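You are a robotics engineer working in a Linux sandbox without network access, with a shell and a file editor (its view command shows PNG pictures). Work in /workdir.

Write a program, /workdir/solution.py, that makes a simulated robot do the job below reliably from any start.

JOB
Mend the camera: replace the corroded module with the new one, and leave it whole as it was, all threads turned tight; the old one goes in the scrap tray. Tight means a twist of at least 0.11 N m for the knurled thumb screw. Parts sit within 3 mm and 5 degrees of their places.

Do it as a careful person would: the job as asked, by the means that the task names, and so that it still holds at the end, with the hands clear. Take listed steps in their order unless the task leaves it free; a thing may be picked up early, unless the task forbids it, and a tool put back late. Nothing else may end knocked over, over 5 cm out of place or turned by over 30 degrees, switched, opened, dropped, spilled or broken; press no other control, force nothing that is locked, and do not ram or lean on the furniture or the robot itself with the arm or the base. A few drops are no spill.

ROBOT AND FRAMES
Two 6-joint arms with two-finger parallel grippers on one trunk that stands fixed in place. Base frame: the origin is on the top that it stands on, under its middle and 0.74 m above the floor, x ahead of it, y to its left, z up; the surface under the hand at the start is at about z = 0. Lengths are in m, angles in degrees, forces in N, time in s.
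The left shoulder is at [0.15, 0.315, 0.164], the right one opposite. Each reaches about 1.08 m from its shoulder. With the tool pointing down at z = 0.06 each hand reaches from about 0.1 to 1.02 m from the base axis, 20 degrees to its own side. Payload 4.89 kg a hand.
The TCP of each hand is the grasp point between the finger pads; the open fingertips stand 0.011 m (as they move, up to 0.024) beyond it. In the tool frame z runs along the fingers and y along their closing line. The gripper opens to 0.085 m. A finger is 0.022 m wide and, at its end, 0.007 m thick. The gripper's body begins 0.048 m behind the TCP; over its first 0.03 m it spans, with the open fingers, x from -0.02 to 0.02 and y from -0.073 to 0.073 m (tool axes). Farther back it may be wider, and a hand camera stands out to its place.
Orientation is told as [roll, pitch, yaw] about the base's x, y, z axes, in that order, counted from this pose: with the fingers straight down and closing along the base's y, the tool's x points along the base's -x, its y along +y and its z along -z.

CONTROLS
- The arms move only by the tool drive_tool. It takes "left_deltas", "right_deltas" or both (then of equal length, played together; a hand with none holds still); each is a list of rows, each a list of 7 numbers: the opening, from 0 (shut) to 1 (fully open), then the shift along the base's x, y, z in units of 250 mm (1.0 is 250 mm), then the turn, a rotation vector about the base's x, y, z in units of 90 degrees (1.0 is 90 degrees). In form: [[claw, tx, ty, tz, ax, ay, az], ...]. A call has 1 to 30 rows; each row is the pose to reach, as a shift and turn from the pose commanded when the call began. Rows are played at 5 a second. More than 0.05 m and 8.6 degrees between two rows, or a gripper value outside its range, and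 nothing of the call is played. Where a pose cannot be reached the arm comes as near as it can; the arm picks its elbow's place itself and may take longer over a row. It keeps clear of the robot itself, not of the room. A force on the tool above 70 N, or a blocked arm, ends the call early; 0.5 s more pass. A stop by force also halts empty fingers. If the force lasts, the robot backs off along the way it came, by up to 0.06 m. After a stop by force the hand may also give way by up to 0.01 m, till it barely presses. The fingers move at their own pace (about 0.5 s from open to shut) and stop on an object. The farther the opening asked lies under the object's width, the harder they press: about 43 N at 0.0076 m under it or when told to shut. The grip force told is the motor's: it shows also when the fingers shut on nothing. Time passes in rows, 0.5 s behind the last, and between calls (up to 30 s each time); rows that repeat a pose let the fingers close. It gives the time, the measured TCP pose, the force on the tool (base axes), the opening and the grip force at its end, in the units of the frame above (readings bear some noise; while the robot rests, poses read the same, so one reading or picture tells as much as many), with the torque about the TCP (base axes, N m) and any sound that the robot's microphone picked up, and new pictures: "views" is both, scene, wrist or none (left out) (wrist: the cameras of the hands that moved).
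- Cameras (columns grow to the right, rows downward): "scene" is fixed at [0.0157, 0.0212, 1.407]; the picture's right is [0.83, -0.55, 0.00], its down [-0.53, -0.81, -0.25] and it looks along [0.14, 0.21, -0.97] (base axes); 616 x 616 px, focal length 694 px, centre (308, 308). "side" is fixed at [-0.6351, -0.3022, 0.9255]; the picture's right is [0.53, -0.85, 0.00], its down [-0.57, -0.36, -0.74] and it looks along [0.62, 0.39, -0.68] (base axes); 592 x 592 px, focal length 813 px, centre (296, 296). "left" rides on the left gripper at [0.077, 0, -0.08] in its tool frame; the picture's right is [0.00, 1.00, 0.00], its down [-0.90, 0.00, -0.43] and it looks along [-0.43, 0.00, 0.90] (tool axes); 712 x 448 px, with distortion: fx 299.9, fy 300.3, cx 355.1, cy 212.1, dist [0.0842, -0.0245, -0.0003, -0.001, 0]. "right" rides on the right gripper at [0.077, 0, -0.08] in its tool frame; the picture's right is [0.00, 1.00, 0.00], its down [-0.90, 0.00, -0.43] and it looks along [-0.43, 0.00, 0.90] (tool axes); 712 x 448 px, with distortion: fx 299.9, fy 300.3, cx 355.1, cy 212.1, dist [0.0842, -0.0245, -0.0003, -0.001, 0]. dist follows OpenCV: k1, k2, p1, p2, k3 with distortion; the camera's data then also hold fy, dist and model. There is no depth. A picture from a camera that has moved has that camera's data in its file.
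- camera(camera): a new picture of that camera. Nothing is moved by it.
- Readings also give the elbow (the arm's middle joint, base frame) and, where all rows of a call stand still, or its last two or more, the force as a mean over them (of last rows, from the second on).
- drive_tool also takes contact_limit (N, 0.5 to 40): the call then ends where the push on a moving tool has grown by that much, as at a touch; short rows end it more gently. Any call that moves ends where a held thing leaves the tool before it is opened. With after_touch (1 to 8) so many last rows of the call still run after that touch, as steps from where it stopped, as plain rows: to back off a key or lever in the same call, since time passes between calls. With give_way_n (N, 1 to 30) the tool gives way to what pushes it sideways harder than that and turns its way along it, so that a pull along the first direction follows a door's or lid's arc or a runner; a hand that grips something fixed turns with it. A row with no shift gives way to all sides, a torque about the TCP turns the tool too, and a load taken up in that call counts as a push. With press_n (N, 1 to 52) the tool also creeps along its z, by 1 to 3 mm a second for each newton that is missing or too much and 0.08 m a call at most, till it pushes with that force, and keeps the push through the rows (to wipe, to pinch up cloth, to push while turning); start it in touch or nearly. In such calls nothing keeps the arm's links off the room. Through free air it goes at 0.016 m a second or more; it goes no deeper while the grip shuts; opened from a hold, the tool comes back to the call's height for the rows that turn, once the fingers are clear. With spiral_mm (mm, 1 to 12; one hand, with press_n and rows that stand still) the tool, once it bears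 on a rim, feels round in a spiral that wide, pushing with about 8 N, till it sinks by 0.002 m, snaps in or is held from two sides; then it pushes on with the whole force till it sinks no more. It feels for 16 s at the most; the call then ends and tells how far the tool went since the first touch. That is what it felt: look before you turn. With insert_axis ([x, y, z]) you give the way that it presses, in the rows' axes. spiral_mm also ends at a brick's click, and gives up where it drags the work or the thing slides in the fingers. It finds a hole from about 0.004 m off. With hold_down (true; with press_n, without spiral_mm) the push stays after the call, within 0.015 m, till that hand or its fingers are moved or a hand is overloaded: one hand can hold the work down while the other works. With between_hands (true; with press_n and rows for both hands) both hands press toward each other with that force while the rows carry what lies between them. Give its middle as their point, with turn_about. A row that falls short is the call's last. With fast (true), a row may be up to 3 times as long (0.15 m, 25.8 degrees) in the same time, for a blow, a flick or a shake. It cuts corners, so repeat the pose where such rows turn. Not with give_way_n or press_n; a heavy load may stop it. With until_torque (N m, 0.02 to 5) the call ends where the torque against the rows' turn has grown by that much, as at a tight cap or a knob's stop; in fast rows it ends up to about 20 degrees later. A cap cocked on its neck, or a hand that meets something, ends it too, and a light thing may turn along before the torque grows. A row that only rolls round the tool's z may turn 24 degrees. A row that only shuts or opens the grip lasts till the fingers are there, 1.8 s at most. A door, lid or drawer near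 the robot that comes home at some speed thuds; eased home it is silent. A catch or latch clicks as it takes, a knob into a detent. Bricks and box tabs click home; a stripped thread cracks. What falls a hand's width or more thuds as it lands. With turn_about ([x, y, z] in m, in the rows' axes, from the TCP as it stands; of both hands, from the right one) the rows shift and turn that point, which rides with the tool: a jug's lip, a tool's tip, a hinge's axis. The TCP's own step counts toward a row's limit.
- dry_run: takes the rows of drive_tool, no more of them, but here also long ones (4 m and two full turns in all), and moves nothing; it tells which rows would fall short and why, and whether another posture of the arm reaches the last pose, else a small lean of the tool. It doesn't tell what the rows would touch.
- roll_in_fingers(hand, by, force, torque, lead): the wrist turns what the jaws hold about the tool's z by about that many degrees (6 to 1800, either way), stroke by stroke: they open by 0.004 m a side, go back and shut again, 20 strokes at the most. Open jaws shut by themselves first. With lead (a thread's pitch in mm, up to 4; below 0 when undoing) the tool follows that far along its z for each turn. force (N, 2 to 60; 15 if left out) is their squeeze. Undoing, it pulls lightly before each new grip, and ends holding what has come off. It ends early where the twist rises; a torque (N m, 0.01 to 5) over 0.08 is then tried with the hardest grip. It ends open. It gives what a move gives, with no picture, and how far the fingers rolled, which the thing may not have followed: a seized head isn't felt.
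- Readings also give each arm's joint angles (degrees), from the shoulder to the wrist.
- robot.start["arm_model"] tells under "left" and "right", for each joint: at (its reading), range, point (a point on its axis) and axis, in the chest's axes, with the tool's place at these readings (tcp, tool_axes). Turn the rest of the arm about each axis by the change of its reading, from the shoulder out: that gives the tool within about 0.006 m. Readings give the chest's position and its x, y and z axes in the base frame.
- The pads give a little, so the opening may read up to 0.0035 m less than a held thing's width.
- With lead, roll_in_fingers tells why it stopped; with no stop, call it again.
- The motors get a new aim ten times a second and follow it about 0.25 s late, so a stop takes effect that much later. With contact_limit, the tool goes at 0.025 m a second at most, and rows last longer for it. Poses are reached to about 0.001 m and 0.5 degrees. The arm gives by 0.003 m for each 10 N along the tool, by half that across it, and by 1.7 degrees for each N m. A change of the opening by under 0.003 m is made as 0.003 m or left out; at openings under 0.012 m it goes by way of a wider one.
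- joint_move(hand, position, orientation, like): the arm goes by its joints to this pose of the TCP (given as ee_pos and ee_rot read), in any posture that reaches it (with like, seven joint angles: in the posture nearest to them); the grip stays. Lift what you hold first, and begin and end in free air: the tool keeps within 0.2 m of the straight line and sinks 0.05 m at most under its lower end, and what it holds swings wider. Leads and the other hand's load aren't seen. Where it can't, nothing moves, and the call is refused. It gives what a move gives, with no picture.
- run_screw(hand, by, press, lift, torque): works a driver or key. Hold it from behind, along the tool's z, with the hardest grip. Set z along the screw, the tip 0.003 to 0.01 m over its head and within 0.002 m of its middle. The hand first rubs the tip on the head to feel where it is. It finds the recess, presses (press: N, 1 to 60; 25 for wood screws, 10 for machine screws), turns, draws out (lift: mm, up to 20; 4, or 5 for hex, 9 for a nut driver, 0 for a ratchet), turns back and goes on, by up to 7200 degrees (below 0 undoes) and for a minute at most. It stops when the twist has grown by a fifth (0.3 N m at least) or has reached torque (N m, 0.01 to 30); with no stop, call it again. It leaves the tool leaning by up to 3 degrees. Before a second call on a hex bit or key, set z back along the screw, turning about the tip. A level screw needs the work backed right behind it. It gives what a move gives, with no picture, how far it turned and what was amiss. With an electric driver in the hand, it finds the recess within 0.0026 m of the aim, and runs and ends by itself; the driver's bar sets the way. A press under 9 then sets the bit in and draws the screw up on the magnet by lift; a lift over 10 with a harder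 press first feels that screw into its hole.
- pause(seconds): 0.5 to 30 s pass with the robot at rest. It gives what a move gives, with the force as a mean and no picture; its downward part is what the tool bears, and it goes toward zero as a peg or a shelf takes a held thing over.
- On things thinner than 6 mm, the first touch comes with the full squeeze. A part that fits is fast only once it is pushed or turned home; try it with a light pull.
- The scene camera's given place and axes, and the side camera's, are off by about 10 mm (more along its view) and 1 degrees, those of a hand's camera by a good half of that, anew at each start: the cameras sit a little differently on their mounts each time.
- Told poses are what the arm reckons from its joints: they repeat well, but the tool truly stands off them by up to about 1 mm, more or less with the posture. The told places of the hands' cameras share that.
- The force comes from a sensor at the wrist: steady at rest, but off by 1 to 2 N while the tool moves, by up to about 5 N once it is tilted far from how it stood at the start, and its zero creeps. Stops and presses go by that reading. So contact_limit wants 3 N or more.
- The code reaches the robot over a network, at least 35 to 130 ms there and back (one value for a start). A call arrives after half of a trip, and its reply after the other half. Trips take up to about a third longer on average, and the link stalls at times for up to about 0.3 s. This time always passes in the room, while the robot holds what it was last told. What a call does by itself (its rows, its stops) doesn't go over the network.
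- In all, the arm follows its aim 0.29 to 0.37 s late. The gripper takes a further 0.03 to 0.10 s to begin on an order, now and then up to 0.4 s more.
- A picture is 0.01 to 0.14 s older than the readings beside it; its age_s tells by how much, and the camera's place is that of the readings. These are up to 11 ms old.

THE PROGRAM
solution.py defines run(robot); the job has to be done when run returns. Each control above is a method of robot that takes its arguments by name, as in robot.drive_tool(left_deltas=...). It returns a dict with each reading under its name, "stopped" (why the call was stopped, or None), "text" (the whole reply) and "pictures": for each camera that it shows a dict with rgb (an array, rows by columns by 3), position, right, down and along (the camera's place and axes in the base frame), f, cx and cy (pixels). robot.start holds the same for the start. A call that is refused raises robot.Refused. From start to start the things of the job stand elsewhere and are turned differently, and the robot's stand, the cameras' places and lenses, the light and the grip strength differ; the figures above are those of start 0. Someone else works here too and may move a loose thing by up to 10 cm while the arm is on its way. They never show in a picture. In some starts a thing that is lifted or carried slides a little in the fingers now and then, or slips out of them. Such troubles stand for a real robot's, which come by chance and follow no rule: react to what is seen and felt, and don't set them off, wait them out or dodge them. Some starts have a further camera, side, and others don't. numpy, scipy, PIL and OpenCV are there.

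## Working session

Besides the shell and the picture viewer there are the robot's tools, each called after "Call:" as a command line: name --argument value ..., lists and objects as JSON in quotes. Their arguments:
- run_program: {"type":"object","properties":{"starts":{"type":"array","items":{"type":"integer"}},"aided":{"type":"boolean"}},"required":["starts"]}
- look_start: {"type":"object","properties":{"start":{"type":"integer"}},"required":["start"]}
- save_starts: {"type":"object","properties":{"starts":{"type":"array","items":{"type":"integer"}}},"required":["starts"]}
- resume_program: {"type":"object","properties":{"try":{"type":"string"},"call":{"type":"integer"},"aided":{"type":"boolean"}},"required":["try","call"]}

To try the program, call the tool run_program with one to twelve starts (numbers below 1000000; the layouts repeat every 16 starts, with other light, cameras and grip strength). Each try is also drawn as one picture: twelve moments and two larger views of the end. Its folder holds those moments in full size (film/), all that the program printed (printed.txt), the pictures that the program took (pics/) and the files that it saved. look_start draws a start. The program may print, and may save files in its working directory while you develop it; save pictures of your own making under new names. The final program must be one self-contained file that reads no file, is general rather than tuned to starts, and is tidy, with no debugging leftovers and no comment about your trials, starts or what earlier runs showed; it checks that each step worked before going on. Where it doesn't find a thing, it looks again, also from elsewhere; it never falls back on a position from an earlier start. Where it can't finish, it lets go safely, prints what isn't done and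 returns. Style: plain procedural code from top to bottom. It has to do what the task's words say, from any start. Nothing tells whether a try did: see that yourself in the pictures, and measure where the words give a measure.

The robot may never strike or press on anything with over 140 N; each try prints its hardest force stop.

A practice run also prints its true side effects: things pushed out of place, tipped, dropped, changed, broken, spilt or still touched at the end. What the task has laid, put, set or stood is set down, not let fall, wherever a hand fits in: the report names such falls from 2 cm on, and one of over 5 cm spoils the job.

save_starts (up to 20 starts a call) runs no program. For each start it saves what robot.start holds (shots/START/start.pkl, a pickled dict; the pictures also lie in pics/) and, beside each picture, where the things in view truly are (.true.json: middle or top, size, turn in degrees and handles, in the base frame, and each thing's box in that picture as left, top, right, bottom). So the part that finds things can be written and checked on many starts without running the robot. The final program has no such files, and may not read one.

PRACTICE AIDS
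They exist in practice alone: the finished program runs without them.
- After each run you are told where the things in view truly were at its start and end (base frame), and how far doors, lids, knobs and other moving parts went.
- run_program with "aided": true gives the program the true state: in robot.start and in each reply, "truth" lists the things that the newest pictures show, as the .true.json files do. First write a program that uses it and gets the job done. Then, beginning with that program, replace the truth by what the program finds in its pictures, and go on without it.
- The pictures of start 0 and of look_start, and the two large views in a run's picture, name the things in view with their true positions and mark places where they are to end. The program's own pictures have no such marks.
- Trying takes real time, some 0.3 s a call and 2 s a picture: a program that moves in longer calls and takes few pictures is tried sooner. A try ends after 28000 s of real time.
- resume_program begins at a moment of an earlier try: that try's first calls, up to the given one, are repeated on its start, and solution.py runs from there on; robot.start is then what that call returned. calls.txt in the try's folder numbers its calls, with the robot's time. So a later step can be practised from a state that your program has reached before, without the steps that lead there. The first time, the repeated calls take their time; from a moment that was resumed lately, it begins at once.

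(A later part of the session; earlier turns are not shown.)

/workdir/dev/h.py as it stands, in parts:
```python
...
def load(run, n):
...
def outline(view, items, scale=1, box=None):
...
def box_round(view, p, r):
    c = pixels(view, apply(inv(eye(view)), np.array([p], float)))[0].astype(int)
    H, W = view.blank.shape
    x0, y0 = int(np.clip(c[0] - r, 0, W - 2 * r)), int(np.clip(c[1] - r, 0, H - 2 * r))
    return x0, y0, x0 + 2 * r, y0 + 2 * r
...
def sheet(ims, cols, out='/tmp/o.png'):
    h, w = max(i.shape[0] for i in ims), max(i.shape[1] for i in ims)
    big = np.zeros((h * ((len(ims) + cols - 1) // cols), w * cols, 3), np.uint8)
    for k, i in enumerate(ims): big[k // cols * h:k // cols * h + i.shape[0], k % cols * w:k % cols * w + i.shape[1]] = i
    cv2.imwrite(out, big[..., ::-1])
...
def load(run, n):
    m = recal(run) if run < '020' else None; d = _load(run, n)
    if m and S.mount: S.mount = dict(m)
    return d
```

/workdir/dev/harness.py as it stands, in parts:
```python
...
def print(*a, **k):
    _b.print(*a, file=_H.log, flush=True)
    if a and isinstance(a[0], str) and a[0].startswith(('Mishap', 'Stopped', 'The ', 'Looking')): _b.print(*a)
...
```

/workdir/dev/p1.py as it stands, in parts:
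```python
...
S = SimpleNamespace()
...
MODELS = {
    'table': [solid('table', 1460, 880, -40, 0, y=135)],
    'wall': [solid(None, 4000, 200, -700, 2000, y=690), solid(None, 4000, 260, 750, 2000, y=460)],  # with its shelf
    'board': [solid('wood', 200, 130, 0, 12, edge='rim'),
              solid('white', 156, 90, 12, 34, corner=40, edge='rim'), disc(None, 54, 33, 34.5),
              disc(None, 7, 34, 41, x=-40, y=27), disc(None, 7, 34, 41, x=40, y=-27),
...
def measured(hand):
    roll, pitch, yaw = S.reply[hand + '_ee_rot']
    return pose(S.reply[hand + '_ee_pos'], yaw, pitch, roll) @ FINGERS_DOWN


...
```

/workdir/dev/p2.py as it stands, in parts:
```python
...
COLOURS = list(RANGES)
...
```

```bash
cd /workdir; ls runs | tail -20; cat dev/h.py; cat dev/harness.py; cat dev/log.sh; cat dev/drops.py; cat dev/res.py
```

```text
025_start53
025_start54
025_start55
025_start56
025_start57
025_start60
025_start62
025_start63
026_start63
027_start55
028_start63
029_start63
030_start63
031_start63
032_start63
033_start63
034_start55
035_start64
035_start65
035_start66
"""offline helpers: load a saved picture + state"""
import sys, pickle, glob, time, json
exec(open('/workdir/dev/p1.py').read() + open('/workdir/dev/p2.py').read() + open('/workdir/dev/p3.py').read())
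np.set_printoptions(precision=3, suppress=True, linewidth=200)
def load(run, n):
    d = pickle.load(open(glob.glob('/workdir/runs/%s/**/v%03d.pkl' % (run, n), recursive=True)[0], 'rb'))
    for k in list(vars(S)): delattr(S, k)
    for k, v in d['S'].items(): setattr(S, k, v)
    S.held = SimpleNamespace(**S.held) if S.held else None; S.caution = getattr(S, 'caution', 0); S.bad_grips = getattr(S, 'bad_grips', [])
    d['view'] = view_of(d['pic'], d['cam'])
    d['T'] = {}
    for t in d['truth'] or []: d['T'].setdefault(t['name'], t)
    return d
PAL = np.array([(60,90,140),(200,150,80),(255,255,255),(40,40,40),(150,150,150),(0,200,0),(255,0,0),(160,80,0),(255,0,255),(0,0,0)], np.uint8)
def outline(view, items, scale=1, box=None):
    im = np.clip(view.rgb, 0, 255).astype(np.uint8)
    x0, y0, x1, y1 = box or (0, 0, im.shape[1], im.shape[0])
    im = cv2.resize(np.ascontiguousarray(im[y0:y1, x0:x1]), None, fx=scale, fy=scale, interpolation=cv2.INTER_CUBIC)
    for solids, T, col in items:
        for s in solids:
            P = apply(inv(eye(view)) @ T, s.points)
            if P[:, 2].min() < 0.01: continue
            h = cv2.convexHull(pixels(view, P).astype(np.float32))[:, 0]
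            cv2.polylines(im, [np.round(((h - (x0, y0) + 0.5) * scale - 0.5) * 16).astype(np.int32)], True, col, 1, cv2.LINE_AA, 4)
    return im
def box_round(view, p, r):
    c = pixels(view, apply(inv(eye(view)), np.array([p], float)))[0].astype(int)
    H, W = view.blank.shape
    x0, y0 = int(np.clip(c[0] - r, 0, W - 2 * r)), int(np.clip(c[1] - r, 0, H - 2 * r))
    return x0, y0, x0 + 2 * r, y0 + 2 * r
def classes(view, box, scale, names=('table', 'metal', 'dark', 'green')):
    x0, y0, x1, y1 = box
    s = {n: view.suits[COLOURS.index(n)][y0:y1, x0:x1].astype(np.float32)[..., None] for n in COLOURS[:-2]}
    im = s['table'] * (0, 0, 160) + s['metal'] * (110, 110, 0) + s['dark'] * (140, 0, 0) + s['green'] * (0, 255, 0) + s['rust'] * (0, 90, 90)
    return cv2.resize(np.clip(im, 0, 255).astype(np.uint8), None, fx=scale, fy=scale, interpolation=cv2.INTER_NEAREST)
def sheet(ims, cols, out='/tmp/o.png'):
    h, w = max(i.shape[0] for i in ims), max(i.shape[1] for i in ims)
    big = np.zeros((h * ((len(ims) + cols - 1) // cols), w * cols, 3), np.uint8)
    for k, i in enumerate(ims): big[k // cols * h:k // cols * h + i.shape[0], k % cols * w:k % cols * w + i.shape[1]] = i
    cv2.imwrite(out, big[..., ::-1])
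_load, _CAL = load, {}
def recal(run, verbose=False):
    """the mount of the near hand's camera, fitted anew with the present models"""
    if run not in _CAL:
        views = []
        for n in range(1, 12):
            d = _load(run, n)
            if 'survey_board' not in d['who']: break
            views.append(d['view']); t = d['T'].get('dome cover') or t
        _load(run, len(views) + 1); S.things = {k: v for k, v in S.things.items()}; old = S.things['board']
        names, solids = assembly(); backs = [backdrop(v, names) for v in views]
        T, share = refine(backs, solids, old, FLAT, [old] * len(backs))
        _CAL[run] = dict(S.mount)
        if verbose:
            felt = pickle.load(open('/workdir/runs/%s/s05.pkl' % run, 'rb'))[0]['boards'][views[0].camera]
            print(run, len(views), 'share %.2f' % share, 'old-felt', np.round((old - felt)[:2, 3] * 1000, 1), 'new-felt', np.round((T - felt)[:2, 3] * 1000, 1), '%.2f' % difference(felt, T)[1][2], 'truth-felt', np.round((t['centre'] - felt[:3, 3])[:2] * 1000, 1))
    return _CAL[run]
def load(run, n):
    m = recal(run) if run < '020' else None; d = _load(run, n)
    if m and S.mount: S.mount = dict(m)
    return d


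# ======== practice harness (never part of the final file)
import pickle as _pk, time as _tm, traceback as _tb
_DROPS = {}
_H = SimpleNamespace(held=None, when=None, drops=0, step_drops=0, n=0, truth={}, all=[], calls=0, log=open('log.txt', 'w'))
import builtins as _b
def print(*a, **k):
    _b.print(*a, file=_H.log, flush=True)
    if a and isinstance(a[0], str) and a[0].startswith(('Mishap', 'Stopped', 'The ', 'Looking')): _b.print(*a)
def _fmt(T):
    return '%s z(%s) y%.1f' % (np.round(T[:3, 3] * 1000, 1), np.round(T[:3, 2], 3), yaw_of(T))
class _Proxy:
    def __init__(s, r): s.r = r; s.start = r.start; s.Refused = r.Refused
    def camera(s, camera):
        r = s.r.camera(camera=camera); _H.n += 1; _H.calls += 1
        _H.truth = {}; _H.all = r.get('truth') or []
        for t in r.get('truth') or []: _H.truth.setdefault(t['name'], t)
        st = {k: v for k, v in vars(S).items() if k not in ('robot', 'first_views', 'reply', 'held')}
        st['held'] = dict(vars(S.held)) if S.held else None
        st['reply'] = {k: v for k, v in S.reply.items() if k not in ('pictures', 'truth')}
        who = [f.name for f in _tb.extract_stack() if f.name not in ('wrap', '<lambda>')][-6:-2]
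        _pk.dump(dict(pic=r['pictures'][camera], cam=camera, S=st, truth=r.get('truth'), who=who), open('v%03d.pkl' % _H.n, 'wb'))
        print('  c%d pic v%03d' % (_H.calls, _H.n), camera, who[-2:])
        return r
    def drive_tool(s, **k):
        h = S.hand; names = [f.name for f in _tb.extract_stack()]
        if S.held is not None and S.held is not _H.held:
            _H.held = S.held; _H.when = _H.rng.choice(['lift', 'go', 'lower'], p=[.35, .4, .25]) if _H.rng.random() < _DROPS.get(S.held.name, 0) and _H.drops < _DROPS.get('most', 4) and _H.step_drops < 1 else None
        stage = 'lift' if names[-5:-3] == ['pick', 'straight'] else 'go' if 'carry_to' in names else 'lower' if 'lower' in names else None
        if S.held is not None and _H.when and stage == _H.when:
            rows = k[h + '_deltas']; at = int(_H.rng.integers(max(len(rows) - 1, 1))); grip = rows[0][0]; _H.when = None; _H.drops += 1; _H.step_drops += 1
            k[h + '_deltas'] = [list(x) if i < at else [min((S.held.width + 0.007) / OPEN, 1)] + list(x[1:]) for i, x in enumerate(rows[:at + 2])]
            s.r.drive_tool(**k); _H.calls += 1
            r = s.r.drive_tool(**{h + '_deltas': [[grip, 0, 0, 0, 0, 0, 0]] * 2}); r = dict(r); r['stopped'] = 'emulated'
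            _b.print('  DROP', S.held.name, stage); print('  DROP', S.held.name, stage, at, len(rows), 'board xyz', np.round((inv(S.things['board']) @ pose(r[h + '_ee_pos']))[:3, 3] * 1000))
        else: r = s.r.drive_tool(**k)
        _H.calls += 1
        std = ('t:', 'left_', 'right_', 'chest', 'left joints', 'right joints', 'stops so far')
        ex = [l.split('; the commanded')[0][:230] for l in r['text'].split('\n') if not l.startswith(std)]
        who = [f.name for f in _tb.extract_stack() if f.name not in ('play', 'follow', 'drive_tool', 'wrap')][-3:]
        print('   c%d %.0f %s' % (_H.calls, r['t'], h[0]), '>'.join(who), len(k[h + '_deltas']), r[h + '_ee_pos'], r[h + '_ee_rot'], 'F', r[h + '_force'], 'Tz', r[h + '_torque'][2], 'w', r[h + '_gripper_width'], ' | '.join(ex))
        return r
_NAMES = {'cover': ('dome cover', 0.0275), 'shroud': ('lens shroud', 0.018), 'ring': ('infrared lamp ring', 0.005), 'old module': ('corroded module', 0), 'new module': ('new module', 0), 'tray': ('scrap', 0.004), 'leaflet': ('leaflet', 0.133), 'holder': ('-', 0), **{n: ('knurled thumb screw', 0.0005) for n in SCREWS}}
def _err(name, T):
    t = min([t for t in _H.all if t['name'] == _NAMES[name][0]], key=lambda t: norm(T[:3, 3] - t.get('centre', t.get('top'))), default=None)
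    if not t: return 'no truth'
    return 'err %s truth %s yaw %s tilt %s' % (np.round((apply(T, (0, 0, _NAMES[name][1])) - t.get('centre', t.get('top'))) * 1000, 1), t.get('centre'), t['yaw'], t.get('tilt'))
def _watch(name, after):
    f = globals()[name]
    def wrap(*a, **k):
        t = _tm.process_time(); r = f(*a, **k); after(r, a, _tm.process_time() - t); return r
    globals()[name] = wrap
_watch('fitted', lambda r, a, t: print('  FIT', a[0], 'like %.2f' % r[0], _fmt(r[1]), 'moved', np.round(difference(a[2], r[1])[0] * 1000, 1), np.round(difference(a[2], r[1])[1], 1), _err(a[0], r[1])))
_watch('refine', lambda r, a, t: len(a) > 4 and a[4] and print('  CAL', len(a[0]), 'share %.2f' % r[1], _fmt(r[0]), [np.round(x * k, 2) for x, k in zip(difference(np.eye(4), S.mount.get(S.hand, np.eye(4))), (1000, 1))], _err('cover', r[0] @ pose((0, 0, .034))), '%.1fs' % t))
_watch('survey_table', lambda r, a, t: print('  TABLE', '%.1fs' % t, *['\n     %s %s %s' % (n, _fmt(S.things[n]), _err(n, S.things[n])) for n in ('leaflet', 'tray', 'new module') if n in S.things]))
_watch('plan', lambda r, a, t: print('  PLAN', a, r[0], 'lean', r[1].lean, 'w', r[1].width, r[3], 'board xy', np.round((inv(S.things['board']) @ r[2])[:3, 3] * 1000), '%.1fs' % t))
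_watch('locate', lambda r, a, t: print('  LOCATE none') if r[1] is None else print('  LOCATE', a[0], 'sure %.2f' % r[0], _fmt(r[1]), 'tilt %.0f' % np.degrees(np.arccos(np.clip(r[1][2, 2], -1, 1))), 'board', np.round((inv(S.things['board']) @ r[1])[:3, 3] * 1000), _err(a[0], r[1]), '%.1fs' % t))
_check_hold = check_hold
def check_hold(view, finely):
    before = held_pose(); _check_hold(view, finely); d = difference(before, held_pose())
    print('  HOLD', S.held.name, finely, np.round(d[0] * 1000, 1), np.round(d[1], 1), 'was', _err(S.held.name, before).split(' truth')[0], 'now', _err(S.held.name, held_pose()), 'own yaw %.1f' % yaw_of(held_pose()))
_watch('ease_in', lambda r, a, t: print('  EASED %.1f' % (r * 1000)))
_watch('plug_in', lambda r, a, t: print('  PLUGGED %.1f' % (r * 1000)))
_watch('press_cover', lambda r, a, t: print('  PRESSED %.1f' % (1000 * apply(measured(S.hand), (0, 0, fingertips(opening())))[2] - 42)))
_watch('route', lambda r, a, t: t > 1 and print('  ROUTE', len(r), '%.1fs' % t))
_watch('feel_screw', lambda r, a, t: print('  FELT', _fmt(S.things['board'])))
_watch('swing_round', lambda r, a, t: print('  SWING', r[0], len(r[1])))
_run, _attempt, _job, _begin = run, attempt, job, begin
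_H.step = 0
def attempt(action, *a):
    r = _attempt(action, *a); _H.step += 1; _H.step_drops = 0
    st = {k: v for k, v in vars(S).items() if k not in ('robot', 'first_views', 'reply')}
    _pk.dump((st, _H.step, _H.calls, _H.n), open('s%02d.pkl' % _H.step, 'wb')); print('  STEP', _H.step, 'call', _H.calls)
    return r
def job():
    return _job()[_H.step:]
def begin(robot):
    if '_RESUME' not in globals(): return _begin(robot)
    import base64, zlib
    st, _H.step, _H.calls, _H.n = min((_pk.loads(zlib.decompress(base64.b64decode(x))) for x in _RESUME), key=lambda e: sum(norm(e[0]['aim'][h][:3, 3] - robot.start[h + '_ee_pos']) for h in SIDES))
    robot.start.setdefault('pictures', {})
    vars(S).update(_DEFAULTS); vars(S).update(st); S.robot, S.reply = robot, robot.start
_DEFAULTS = {'bad_grips': [], 'snapped': False}
def run(robot):
    _H.rng = np.random.default_rng(int(robot.start['pictures']['scene']['rgb'].sum()) if robot.start.get('pictures') else 1)
    _run(_Proxy(robot))
#!/bin/bash
# log.sh RUN FROMSTEP TOSTEP : compact log between steps
awk -v a="$2" -v b="$3" '/STEP/{s=$2} (s+0>=a && s+0<b)' /workdir/runs/$1/log.txt | sed -E 's/ head pan,tilt: \[[^]]*\]( \|)?//; s/stopped in row ([0-9]+) \((left|right) hand\): the force on the tool changed.*/TOUCH r\1/; s/; the commanded pose.*//; s/attempt>//; s/shift_by>straight/shift/; s/, /,/g; s/the (left|right) tool went since the first touch/went/; s/ \((left|right) hand\)//' | cut -c1-${4:-210}
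_DROPS = {'cover': 0.3, 'shroud': 0.4, 'ring': 0.4, 'old module': 0.5, 'new module': 0.35, 'most': 5}
"""res.py RUN:STEP ... [extra.py]: build solution.py that goes on after that step; prints the calls to resume at"""
import sys, zlib, base64, pickle, os
L = []
for a in [a for a in sys.argv[1:] if ':' in a]:
    run, step = a.split(':'); raw = open('/workdir/runs/%s/s%02d.pkl' % (run, int(step)), 'rb').read()
    L.append(base64.b64encode(zlib.compress(raw)).decode()); print(run, 'resume at call', pickle.loads(raw)[2])
open('/workdir/dev/_resume.py', 'w').write('_RESUME = %r\n' % L)
os.system('/workdir/dev/mk.sh harness.py _resume.py ' + ' '.join(a for a in sys.argv[1:] if ':' not in a))
```

```bash
cd /workdir; dev/log.sh 035_start64 3 4 200 | grep -v '^   c' | head -40; echo; dev/log.sh 035_start66 3 16 200 | grep -v '^   c' | cut -c1-200 | head -120
```

```text
  STEP 3 call 26
Done: find the tray
  SWING left 13
  SWING left 13
  FELT [154.  199.3   0. ] z([0. 0. 1.]) y-135.0
  PLAN ('left thumb screw','table') left lean 0 w 0.016 table board xy [-235.  -33.   18.] 0.5s
  c79 pic v010 left ['bring','shift_part']
  HOLD left thumb screw False [ 2.   7.4 -9.3] [-3.8  1.  -0. ] was err [-0.1  0.1  0.8] now err [ 1.9  7.5 -8.5] truth [0.297,0.389,0.096] yaw 37.0 tilt 0 own yaw -105.2
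  FIT holder like 0.91 [278.8 371.5   0. ] z([0. 0. 1.]) y-135.0 moved [-0.3  0.3  0. ] [ 0.  0. -0.] no truth
  EASED 5.5
  EASED 5.4
  EASED 5.0
  EASED 5.2
  EASED 5.3
  EASED 5.2
  EASED 5.2
  EASED 5.3
  EASED 5.2
  EASED 5.2
  EASED 5.1
  EASED 5.0
  EASED 4.9
  EASED 5.1
  EASED 4.8
  EASED 5.1
  EASED 4.9
  EASED 4.9
  EASED 4.5
Mishap: the left thumb screw does not go into its place
  c176 pic v011 left ['attempt','recover']
  HOLD left thumb screw False [-0.  -0.1  0.4] [-3.9  1.1 -0. ] was err [ 2.5  8.1 -9.2] now err [ 2.5  8.1 -8.7] truth [0.296,0.379,0.106] yaw 39.0 tilt 1 own yaw -105.1
  c185 pic v012 left ['look_again','look_at']
  FIT left thumb screw like 0.00 [352.  346.2  14. ] z([-0.  0.  1.]) y-90.1 moved [3. 0. 0.] [0. 0. 0.] err [ 4.  50.2 -0.5] truth [0.348,0.296,0.015] yaw -61.0 tilt 180
  FIT left thumb screw like 0.95 [347.1 296.8  15. ] z([ 0. -0. -1.]) y175.7 moved [-0.2  0.3  0. ] [0. 0. 0.] err [-0.9  0.8 -0.5] truth [0.348,0.296,0.015] yaw -61.0 tilt 180
  FIT left thumb screw like 0.94 [212.8 203.4   8. ] z([-0.948  0.318  0.   ]) y161.5 moved [-0.6  0.6  0. ] [0.  0.  0.8] err [102.3  47.5 -35. ] truth [0.11,0.156,0.043] yaw -135.0 tilt 0
  FIT left thumb screw like 0.87 [116.8 266.1   8. ] z([0.477 0.879 0.   ]) y61.5 moved [-0.6  2.4  0. ] [ 0.   0.  -8.5] err [  7.1 110.6 -35. ] truth [0.11,0.156,0.043] yaw -135.0 tilt 0
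  c187 pic v013 left ['examine','look_at']
  c190 pic v014 left ['examine','look_at']
  c192 pic v015 left ['examine','look_at']
  LOCATE left thumb screw sure 0.57 [347.  296.6   9.4] z([ 0.085 -0.231  0.969]) y62.8 tilt 14 board [-205.   68.    9.] err [-1.   0.5 -5.1] truth [0.348,0.296,0.015] yaw -61.0 tilt 180 1.9s

  STEP 3 call 27
Done: find the tray
  SWING right 12
  c32 pic v010 right ['survey_board','look_at']
  c35 pic v011 right ['survey_board','look_at']
  c38 pic v012 right ['survey_board','look_at']
  CAL 3 share 0.99 [117.9 200.2   0. ] z([0. 0. 1.]) y-89.9 [array([-6.57, 3.59, 4.41]),array([ 0.22, 0.03,-0.41])] err [-0.1  0.2 -0.5] truth [0.118,0.2,0.062] yaw -90.0 tilt 0 0.2s
  c40 pic v013 right ['survey_board','look_at']
  c42 pic v014 right ['survey_board','look_at']
  c44 pic v015 right ['survey_board','look_at']
  c46 pic v016 right ['survey_board','look_at']
  CAL 7 share 0.94 [118.2 200.5   0. ] z([0. 0. 1.]) y-90.1 [array([-6.78, 2.06, 5.03]),array([ 0.05, 0.03,-0.3 ])] err [ 0.2  0.5 -0.5] truth [0.118,0.2,0.062] yaw -90.0 tilt 0 0.4s
  SWING right 11
  FELT [118.9 200.2   0. ] z([0. 0. 1.]) y-90.1
  PLAN ('left thumb screw','table') right lean 45 w 0.016 table board xy [165. 251.   8.] 0.8s
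  c108 pic v017 right ['bring','shift_part']
  HOLD left thumb screw False [-0.  -6.2  0.5] [-1.3  0.  -0. ] was err [1.2 0.4 1. ] now err [ 1.2 -5.7  1.6] truth [0.368,0.035,0.089] yaw 180.0 tilt 90 own yaw -0.1
  c114 pic v018 right ['bring','shift_part']
  FIT left thumb screw like 0.26 [364.9  89.5   8. ] z([ 0.008 -1.     0.   ]) y0.5 moved [-4.7 54.3  0. ] [ 0.  -0.   0.5] err [-4.1 48.  -0. ] truth [0.369,0.041,0.008] yaw 180.0 tilt 90
  c116 pic v019 right ['examine','look_at']
  c118 pic v020 right ['examine','look_at']
  c122 pic v021 right ['examine','look_at']
  LOCATE none
  STEP 4 call 122
Done: take off the left thumb screw
  SWING left 25
  SWING left 25
  FELT [118.2 199.    0. ] z([0. 0. 1.]) y-89.9
  PLAN ('right thumb screw','table') left lean 45 w 0.016 table board xy [284. -49.   8.] 0.8s
  c162 pic v022 left ['bring','shift_part']
  HOLD right thumb screw False [ -2.4  -0.  -15.4] [-0.  -1.6  0. ] was err [ 0.8 -1.  -0.3] now err [ -1.6  -1.  -15.7] truth [0.069,-0.084,0.09] yaw -91.0 tilt 90 own yaw 170.3
  c168 pic v023 left ['bring','shift_part']
  FIT right thumb screw like 0.57 [ 66.5 -80.4   8. ] z([0.99  0.143 0.   ]) y159.4 moved [-3.3  4.9  0. ] [-0.  -0.   8.1] err [-6.  -0.3  0. ] truth [0.073,-0.08,0.008] yaw -91.0 tilt 90
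  STEP 5 call 168
Done: take off the right thumb screw
  PLAN ('cover','table') left lean 0 w 0.058 table board xy [364. 151.   0.] 0.4s
  c176 pic v024 left ['bring','shift_part']
  HOLD cover False [0. 0. 0.] [0. 0. 0.] was err [ 0.1 -1.2 -0.5] now err [ 0.1 -1.2 -0.5] truth [0.27,-0.164,0.11] yaw 180.0 tilt 0 own yaw -180.0
  c181 pic v025 left ['bring','shift_part']
  FIT cover like 0.93 [ 268.9 -166.3    0. ] z([0. 0. 1.]) y-180.0 moved [-0.6 -1.   0. ] [ 0.   0.  -0.1] err [-1.1 -2.3 -0.5] truth [0.27,-0.164,0.028] yaw 180.0 tilt 0
  STEP 6 call 181
Done: take off the cover
  PLAN ('shroud','table') left lean 0 w 0.05 table board xy [104. 151.   0.] 0.4s
  c189 pic v026 left ['bring','shift_part']
  HOLD shroud False [0. 0. 0.] [0. 0. 0.] was err [ 0.7 -0.7 -0.3] now err [ 0.7 -0.7 -0.3] truth [0.269,0.096,0.1] yaw -90.0 tilt 0 own yaw -89.9
  c194 pic v027 left ['bring','shift_part']
  FIT shroud like 0.90 [2.698e+02 9.350e+01 1.000e-01] z([0. 0. 1.]) y-89.9 moved [-0.4 -1.5  0. ] [0. 0. 0.] err [-0.2 -2.5  0.1] truth [0.27,0.096,0.018] yaw -90.0 tilt 0
  STEP 7 call 194
Done: take off the shroud
  PLAN ('ring','table') left lean 0 w 0.038 table board xy [224. 251.   0.] 0.6s
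  c202 pic v028 left ['bring','shift_part']
  HOLD ring False [0. 0. 0.] [0. 0. 0.] was err [ 0.8 -1.2 -0.6] now err [ 0.8 -1.2 -0.6] truth [0.369,-0.024,0.087] yaw -90.0 tilt 0 own yaw -89.9
  c207 pic v029 left ['bring','shift_part']
  FIT ring like 0.98 [ 3.695e+02 -2.600e+01  1.000e-01] z([0. 0. 1.]) y-89.9 moved [-0.8 -0.9  0. ] [0. 0. 0.] err [-0.5 -2.   0.1] truth [0.37,-0.024,0.005] yaw -90.0 tilt 0
  STEP 8 call 207
Done: take off the ring
  c209 pic v030 left ['look_again','look_at']
  FIT tray like 0.95 [220.2 -19.9   0. ] z([0. 0. 1.]) y163.7 moved [-0.4 -0.4  0. ] [0. 0. 0.] err [-0.8 -1.9 -0. ] truth None yaw -16.0 tilt None
  PLAN ('old module','tray') left lean 0 w 0.03 tray board xy [219. 101.  25.] 0.2s
  c217 pic v031 left ['bring','shift_part']
  HOLD old module False [0. 0. 0.] [0. 0. 0.] was err [ 0.1 -1.4 -0.2] now err [ 0.1 -1.4 -0.2] truth [0.22,-0.019,0.103] yaw -120.0 tilt 0 own yaw -120.0
  FIT tray like 0.88 [220.2 -20.7   0. ] z([0. 0. 1.]) y163.7 moved [ 0.  -0.8  0. ] [0. 0. 0.] err [-0.8 -2.7 -0. ] truth None yaw -16.0 tilt None
  c222 pic v032 left ['bring','shift_part']
  FIT old module like 0.75 [219.3 -21.7  25. ] z([0. 0. 1.]) y-120.2 moved [-1.1 -1.4  0. ] [ 0.   0.  -0.3] err [-0.7 -1.7 -0. ] truth [0.22,-0.02,0.025] yaw -120.0 tilt 0
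  STEP 9 call 222
Done: scrap the old module
  c226 pic v033 left ['look_again','look_at']
  FIT new module like 0.85 [-51.7 153.6  15. ] z([-0.957 -0.29   0.   ]) y-163.2 moved [0.1 0.  0. ] [-0.   0.  -0.3] err [-2.7 -2.4 -0. ] truth [-0.049,0.156,0.015] yaw -163.0 tilt 90
  PLAN ('new module','seat') left lean 50 w 0.03 stage board xy [ -17. -229.   21.] 2.0s
  c228 pic v034 left ['attempt','bring']
  FIT new module like 0.83 [-52.2 153.9  15. ] z([-0.958 -0.288  0.   ]) y-163.3 moved [-0.5  0.3  0. ] [ 0.   0.  -0.1] err [-3.2 -2.1 -0. ] truth [-0.049,0.156,0.015] yaw -163.0 tilt 90
  c236 pic v035 left ['bring','shift_part']
  HOLD new module False [0. 0. 0.] [0. 0. 0.] was err [-0.2 -0.7  2.8] now err [-0.2 -0.7  2.8] truth [-0.11,0.216,0.1] yaw -43.0 tilt 0 own yaw 136.9
  c241 pic v036 left ['bring','shift_part']
  FIT new module like 0.85 [-112.6  214.9   21. ] z([0. 0. 1.]) y138.3 moved [-1.8 -0.2  0. ] [0.  0.  1.4] err [-1.6 -1.1 -0. ] truth [-0.111,0.216,0.021] yaw -43.0 tilt 0
  c243 pic v037 left ['look_again','look_at']
  FIT new module like 0.80 [-112.3  214.3   21. ] z([0. 0. 1.]) y137.1 moved [-1.5 -0.7  0. ] [0.  0.  0.2] err [-1.3 -1.7 -0. ] truth [-0.111,0.216,0.021] yaw -43.0 tilt 0
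  PLAN ('new module','seat') left lean 7 w 0.03 seat board xy [ 0.  0. 45.] 0.2s
  c245 pic v038 left ['attempt','bring']
  FIT new module like 0.86 [-112.4  214.6   21. ] z([0. 0. 1.]) y136.8 moved [-0.1  0.3  0. ] [ 0.   0.  -0.2] err [-1.4 -1.4 -0. ] truth [-0.111,0.216,0.021] yaw -43.0 tilt 0
  c253 pic v039 left ['bring','shift_part']
  HOLD new module False [0. 0. 0.] [0. 0. 0.] was err [ 0.1 -0.8 -0. ] now err [ 0.1 -0.8 -0. ] truth [0.118,0.2,0.103] yaw 90.0 tilt 0 own yaw -90.1
  EASED 4.1
  PLUGGED -0.1
  c274 pic v040 left ['bring','shift_part']
  FIT new module like 0.93 [117.6 198.   45. ] z([0. 0. 1.]) y-90.3 moved [-0.7 -1.   0. ] [ 0.   0.  -0.4] err [-0.4 -2.  -0. ] truth [0.118,0.2,0.045] yaw 90.0 tilt 0
  STEP 10 call 274
Done: fit the new module
  c276 pic v041 left ['look_again','look_at']
  FIT ring like 0.99 [ 3.696e+02 -2.590e+01  1.000e-01] z([0. 0. 1.]) y-89.9 moved [-0.6 -0.8  0. ] [0. 0. 0.] err [-0.4 -1.9  0.1] truth [0.37,-0.024,0.005] yaw -90.0 tilt 0
  PLAN ('ring','seat') left lean 0 w 0.038 seat board xy [ 0.  0. 48.] 0.2s
  c278 pic v042 left ['attempt','bring']
  FIT ring like 0.99 [ 3.694e+02 -2.600e+01  1.000e-01] z([0. 0. 1.]) y-89.9 moved [-0.2 -0.1  0. ] [0. 0. 0.] err [-0.6 -2.   0.1] truth [0.37,-0.024,0.005] yaw -90.0 tilt 0
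  c285 pic v043 left ['bring','shift_part']
  HOLD ring True [ 0.   1.1 -0.4] [ 0.2 -0.   0. ] was err [ 0.1 -2.4  0.1] now err [ 0.1 -1.3 -0.3] truth [0.118,0.201,0.087] yaw -90.0 tilt 0 own yaw -89.9
  EASED 0.1
  c291 pic v044 left ['bring','shift_part']
  FIT ring like 0.99 [117.7 197.7  48. ] z([0. 0. 1.]) y-89.9 moved [-0.6 -1.4  0. ] [0. 0. 0.] err [-0.3 -2.3 -0. ] truth [0.118,0.2,0.053] yaw -90.0 tilt 0
  STEP 11 call 291
Done: fit the ring
  c293 pic v045 left ['look_again','look_at']
  FIT shroud like 0.70 [2.70e+02 9.37e+01 1.00e-01] z([0. 0. 1.]) y-89.9 moved [-0.3 -1.2  0. ] [0. 0. 0.] err [-0.  -2.3  0.1] truth [0.27,0.096,0.018] yaw -90.0 tilt 0
  PLAN ('shroud','seat') left lean 0 w 0.05 seat board xy [ 0.  0. 28.] 0.2s
  c295 pic v046 left ['attempt','bring']
  FIT shroud like 0.90 [2.697e+02 9.340e+01 1.000e-01] z([0. 0. 1.]) y-89.9 moved [-0.3 -0.3  0. ] [0. 0. 0.] err [-0.3 -2.6  0.1] truth [0.27,0.096,0.018] yaw -90.0 tilt 0
  c302 pic v047 left ['bring','shift_part']
  HOLD shroud True [-0.   1.7  1.3] [0. 0. 0.] was err [ 0.1 -2.3 -0.5] now err [ 0.  -0.6  0.8] truth [0.118,0.201,0.1] yaw -97.0 tilt 0 own yaw -89.9
  EASED 0.7
  c308 pic v048 left ['bring','shift_part']
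  FIT shroud like 0.90 [118.2 197.5  28. ] z([0. 0. 1.]) y-89.9 moved [-0.  -1.5  0. ] [0. 0. 0.] err [-0.8 -2.5 -0. ] truth [0.119,0.2,0.046] yaw -97.0 tilt 0
  STEP 12 call 308
Done: fit the shroud
  c310 pic v049 left ['look_again','look_at']
  FIT cover like 0.97 [ 268.7 -166.3    0. ] z([0. 0. 1.]) y-180.0 moved [-0.8 -1.   0. ] [ 0.   0.  -0.1] err [-1.3 -2.3 -0.5] truth [0.27,-0.164,0.028] yaw 180.0 tilt 0
  PLAN ('cover','seat') left lean 0 w 0.058 seat board xy [ 0.  0. 34.] 0.2s
  c312 pic v050 left ['attempt','bring']
  FIT cover like 0.93 [ 269.  -166.3    0. ] z([0. 0. 1.]) y-179.9 moved [0.3 0.  0. ] [0.  0.  0.1] err [-1.  -2.3 -0.5] truth [0.27,-0.164,0.028] yaw 180.0 tilt 0
  c318 pic v051 left ['bring','shift_part']
  HOLD cover True [ 0.6 -0.  -0.1] [0. 0. 0.] was err [-1.1 -1.  -0. ] now err [-0.5 -1.1 -0.1] truth [0.27,-0.166,0.109] yaw 180.0 tilt 0 own yaw -179.9
  c320 pic v052 left ['bring','shift_part']
```

```bash
cd /workdir; cat > /tmp/a.py <<'E'
exec(open('/workdir/dev/h.py').read())
ims=[]
for run,n in (('035_start64',10),('035_start64',11),('035_start65',10),('035_start66',17),('035_start66',22),('035_start66',18)):
    d=load(run,n); v=d['view']
    name = S.held.name if S.held else 'left thumb screw'
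    T = measured(S.hand)@S.held.in_tool if S.held else S.things[name]
    box=box_round(v,T[:3,3],80)
    ims.append(outline(v,[],3,box)); ims.append(outline(v,[(MODELS[name],T,(255,0,0))],3,box))
sheet(ims,4)
E
python3 /tmp/a.py
```

```text
(no output)
```

View /tmp/o.png

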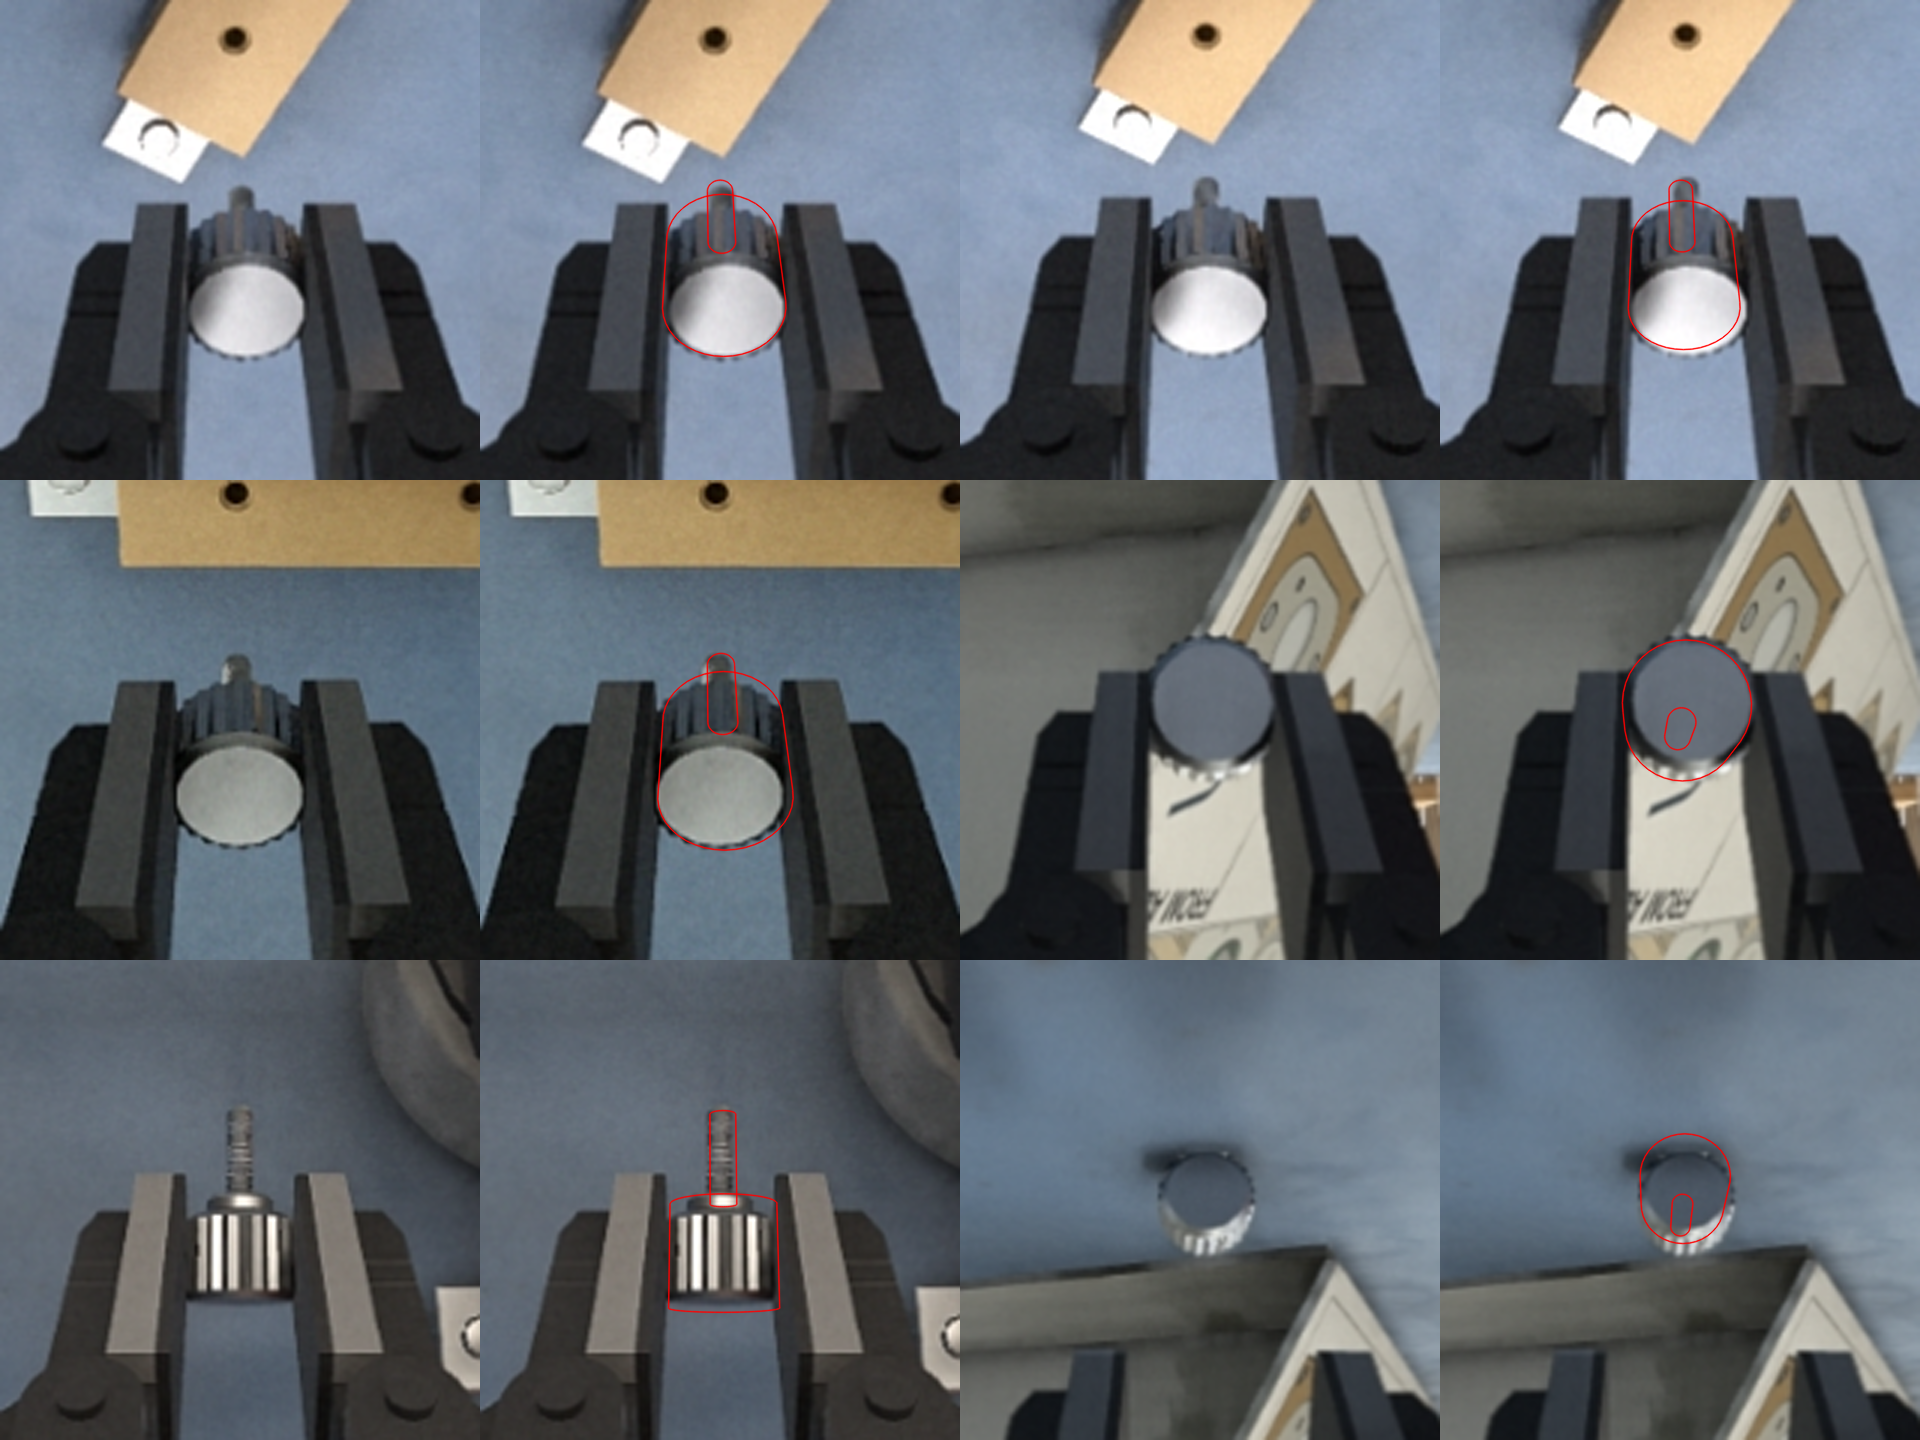

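```bash
cd /workdir; dev/log.sh 035_start66 13 16 200 | grep -v '^   c' | cut -c1-200 | head -30; cat > /tmp/a.py <<'E'
exec(open('/workdir/dev/h.py').read())
ims=[]
import os
for run,n in (('035_start66',19),('035_start66',20),('035_start66',21),('035_start66',23),('035_start66',54),('035_start64',12),('035_start64',13),('035_start64',14),('035_start64',15),('035_start65',12),('035_start65',13),('035_start65',14)):
    try: d=load(run,n)
    except Exception as e: print(e); continue
    v=d['view']
    ts=[t for t in d['truth'] if t['name']=='knurled thumb screw' and t['centre'][2]<0.02]
    if not ts: print('none',n); continue
    t=min(ts,key=lambda t:norm(t['centre']-v.told[:3,3]))
    box=box_round(v,t['centre'],50)
    ims.append(outline(v,[],3,box))
    x0,y0,x1,y1=box
    s=lambda n: v.suits[COLOURS.index(n)][y0:y1,x0:x1].astype(np.float32)[...,None]
    ims.append(cv2.resize(np.clip(s('table')*(0,0,200)+s('steel')*(230,230,0)+s('wood')*(100,30,0),0,255).astype(np.uint8),None,fx=3,fy=3,interpolation=cv2.INTER_NEAREST))
sheet(ims,6)
E
python3 /tmp/a.py
```

```text
  STEP 13 call 326
Done: fit the cover
  c328 pic v054 left ['look_again','look_at']
  FIT left thumb screw like 0.72 [369.3  38.7   8. ] z([ 0.173 -0.985  0.   ]) y10.0 moved [-0.3  3.5  0. ] [ 0.  0. 10.] err [ 0.4 -2.8 -0. ] truth [0.369,0.041,0.008] yaw 180.0 tilt 90
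  PLAN ('left thumb screw','seat') right lean 45 w 0.016 seat board xy [-62.   0.  46.] 5.5s
  ROUTE 3 1.5s
  c333 pic v055 right ['attempt','bring']
  FIT left thumb screw like 0.43 [355.2  71.    8. ] z([ 0.995 -0.103  0.   ]) y84.1 moved [-14.1  32.3   0. ] [-0.   0.  74.1] err [-13.3  30.   -0. ] truth [0.369,0.041,0.008] yaw 180.0 tilt 90
  FIT left thumb screw like 0.86 [183.4 287.5   8. ] z([-0.399 -0.917  0.   ]) y-113.5 moved [-6.3  5.8  0. ] [-0.  -0.   3.7] err [-185.8  246.1    0. ] truth [0.369,0.041,0.008] yaw 180.0 tilt 90
  FIT left thumb screw like 0.62 [137.8 191.8   8. ] z([0.366 0.93  0.   ]) y68.5 moved [  8.4 -13.2   0. ] [0. 0. 0.] err [-231.   151.3    0. ] truth [0.369,0.041,0.008] yaw 180.0 tilt 90
  c337 pic v056 right ['look_again','look_at']
  FIT left thumb screw like 0.51 [176.7 297.9   8. ] z([-0.812 -0.584  0.   ]) y-54.3 moved [-6.7 10.4  0. ] [ -0.    0.  -30.8] err [-192.7  256.6    0. ] truth [0.369,0.041,0.008] yaw 180.0 tilt 90
  FIT left thumb screw like 0.85 [ 59.8 113.9   8. ] z([0.025 1.    0.   ]) y88.6 moved [-0.1  1.9  0. ] [ 0.   0.  -5.7] err [-13.2 194.4   0. ] truth [0.073,-0.08,0.008] yaw -91.0 tilt 90
  FIT left thumb screw like 0.79 [ 60.4 285.4   8. ] z([-0.052  0.999  0.   ]) y93.0 moved [ 0.3 -0.3  0. ] [ 0.  -0.  -8.2] err [-12.6 365.9  -0. ] truth [0.073,-0.08,0.008] yaw -91.0 tilt 90
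  FIT left thumb screw like 0.67 [151.7 187.1   8. ] z([ 0.059 -0.998  0.   ]) y-86.6 moved [-1.9  1.5  0. ] [ 0. -0.  2.] err [-217.2  145.6    0. ] truth [0.369,0.041,0.008] yaw 180.0 tilt 90
  FIT left thumb screw like 0.62 [165.  293.1  15. ] z([ 0. -0. -1.]) y110.7 moved [-2.1  1.5  0. ] [0. 0. 0.] err [-204.   252.1    6.5] truth [0.369,0.041,0.008] yaw 180.0 tilt 90
  c339 pic v057 right ['examine','look_at']
  c342 pic v058 right ['examine','look_at']
  c344 pic v059 right ['examine','look_at']
  LOCATE left thumb screw sure 0.65 [115.5 181.2  69.1] z([-0.28  -0.932  0.231]) y-121.9 tilt 77 board [19. -3. 69.] err [ 42.4 260.7  61.2] truth [0.073,-0.08,0.008] yaw -91.0 tilt 90 2.6s
  c346 pic v060 right ['examine','look_at']
  c348 pic v061 right ['examine','look_at']
  c351 pic v062 right ['examine','look_at']
  LOCATE left thumb screw sure 0.74 [130.4 200.   64.4] z([-0.631 -0.762  0.147]) y-54.5 tilt 82 board [ 0. 11. 64.] err [ 57.1 279.6  56.4] truth [0.073,-0.08,0.008] yaw -91.0 tilt 90 2.0s
Mishap: there is no room to move the left thumb screw
  c355 pic v063 right ['look_again','look_at']
  FIT left thumb screw like 0.00 [131.1 199.3  64.4] z([-0.621 -0.77   0.147]) y-41.3 moved [ 0.7 -0.7  0. ] [ 0.  -0.   0.8] err [ 57.8 278.9  56.4] truth [0.073,-0.08,0.008] yaw -91.0 tilt 90
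  FIT left thumb screw like 0.83 [162.3 206.1   8. ] z([ 0.291 -0.957  0.   ]) y-73.1 moved [0.9 0.6 0. ] [ 0.   0.  15.5] err [-206.6  164.6    0. ] truth [0.369,0.041,0.008] yaw 180.0 tilt 90
  FIT left thumb screw like 0.73 [ 63.5 295.5   8. ] z([-0.934 -0.356  0.   ]) y-159.1 moved [-3.8  0.5  0. ] [ 0.  -0.  20.1] err [ -9.9 375.3   0. ] truth [0.073,-0.08,0.008] yaw -91.0 tilt 90
  FIT left thumb screw like 0.76 [ 60.7 117.6   8. ] z([-0.082 -0.997  0.   ]) y-94.7 moved [2.4 3.2 0. ] [ 0.   0.  -0.4] err [-12.4 197.1   0. ] truth [0.073,-0.08,0.008] yaw -91.0 tilt 90
```

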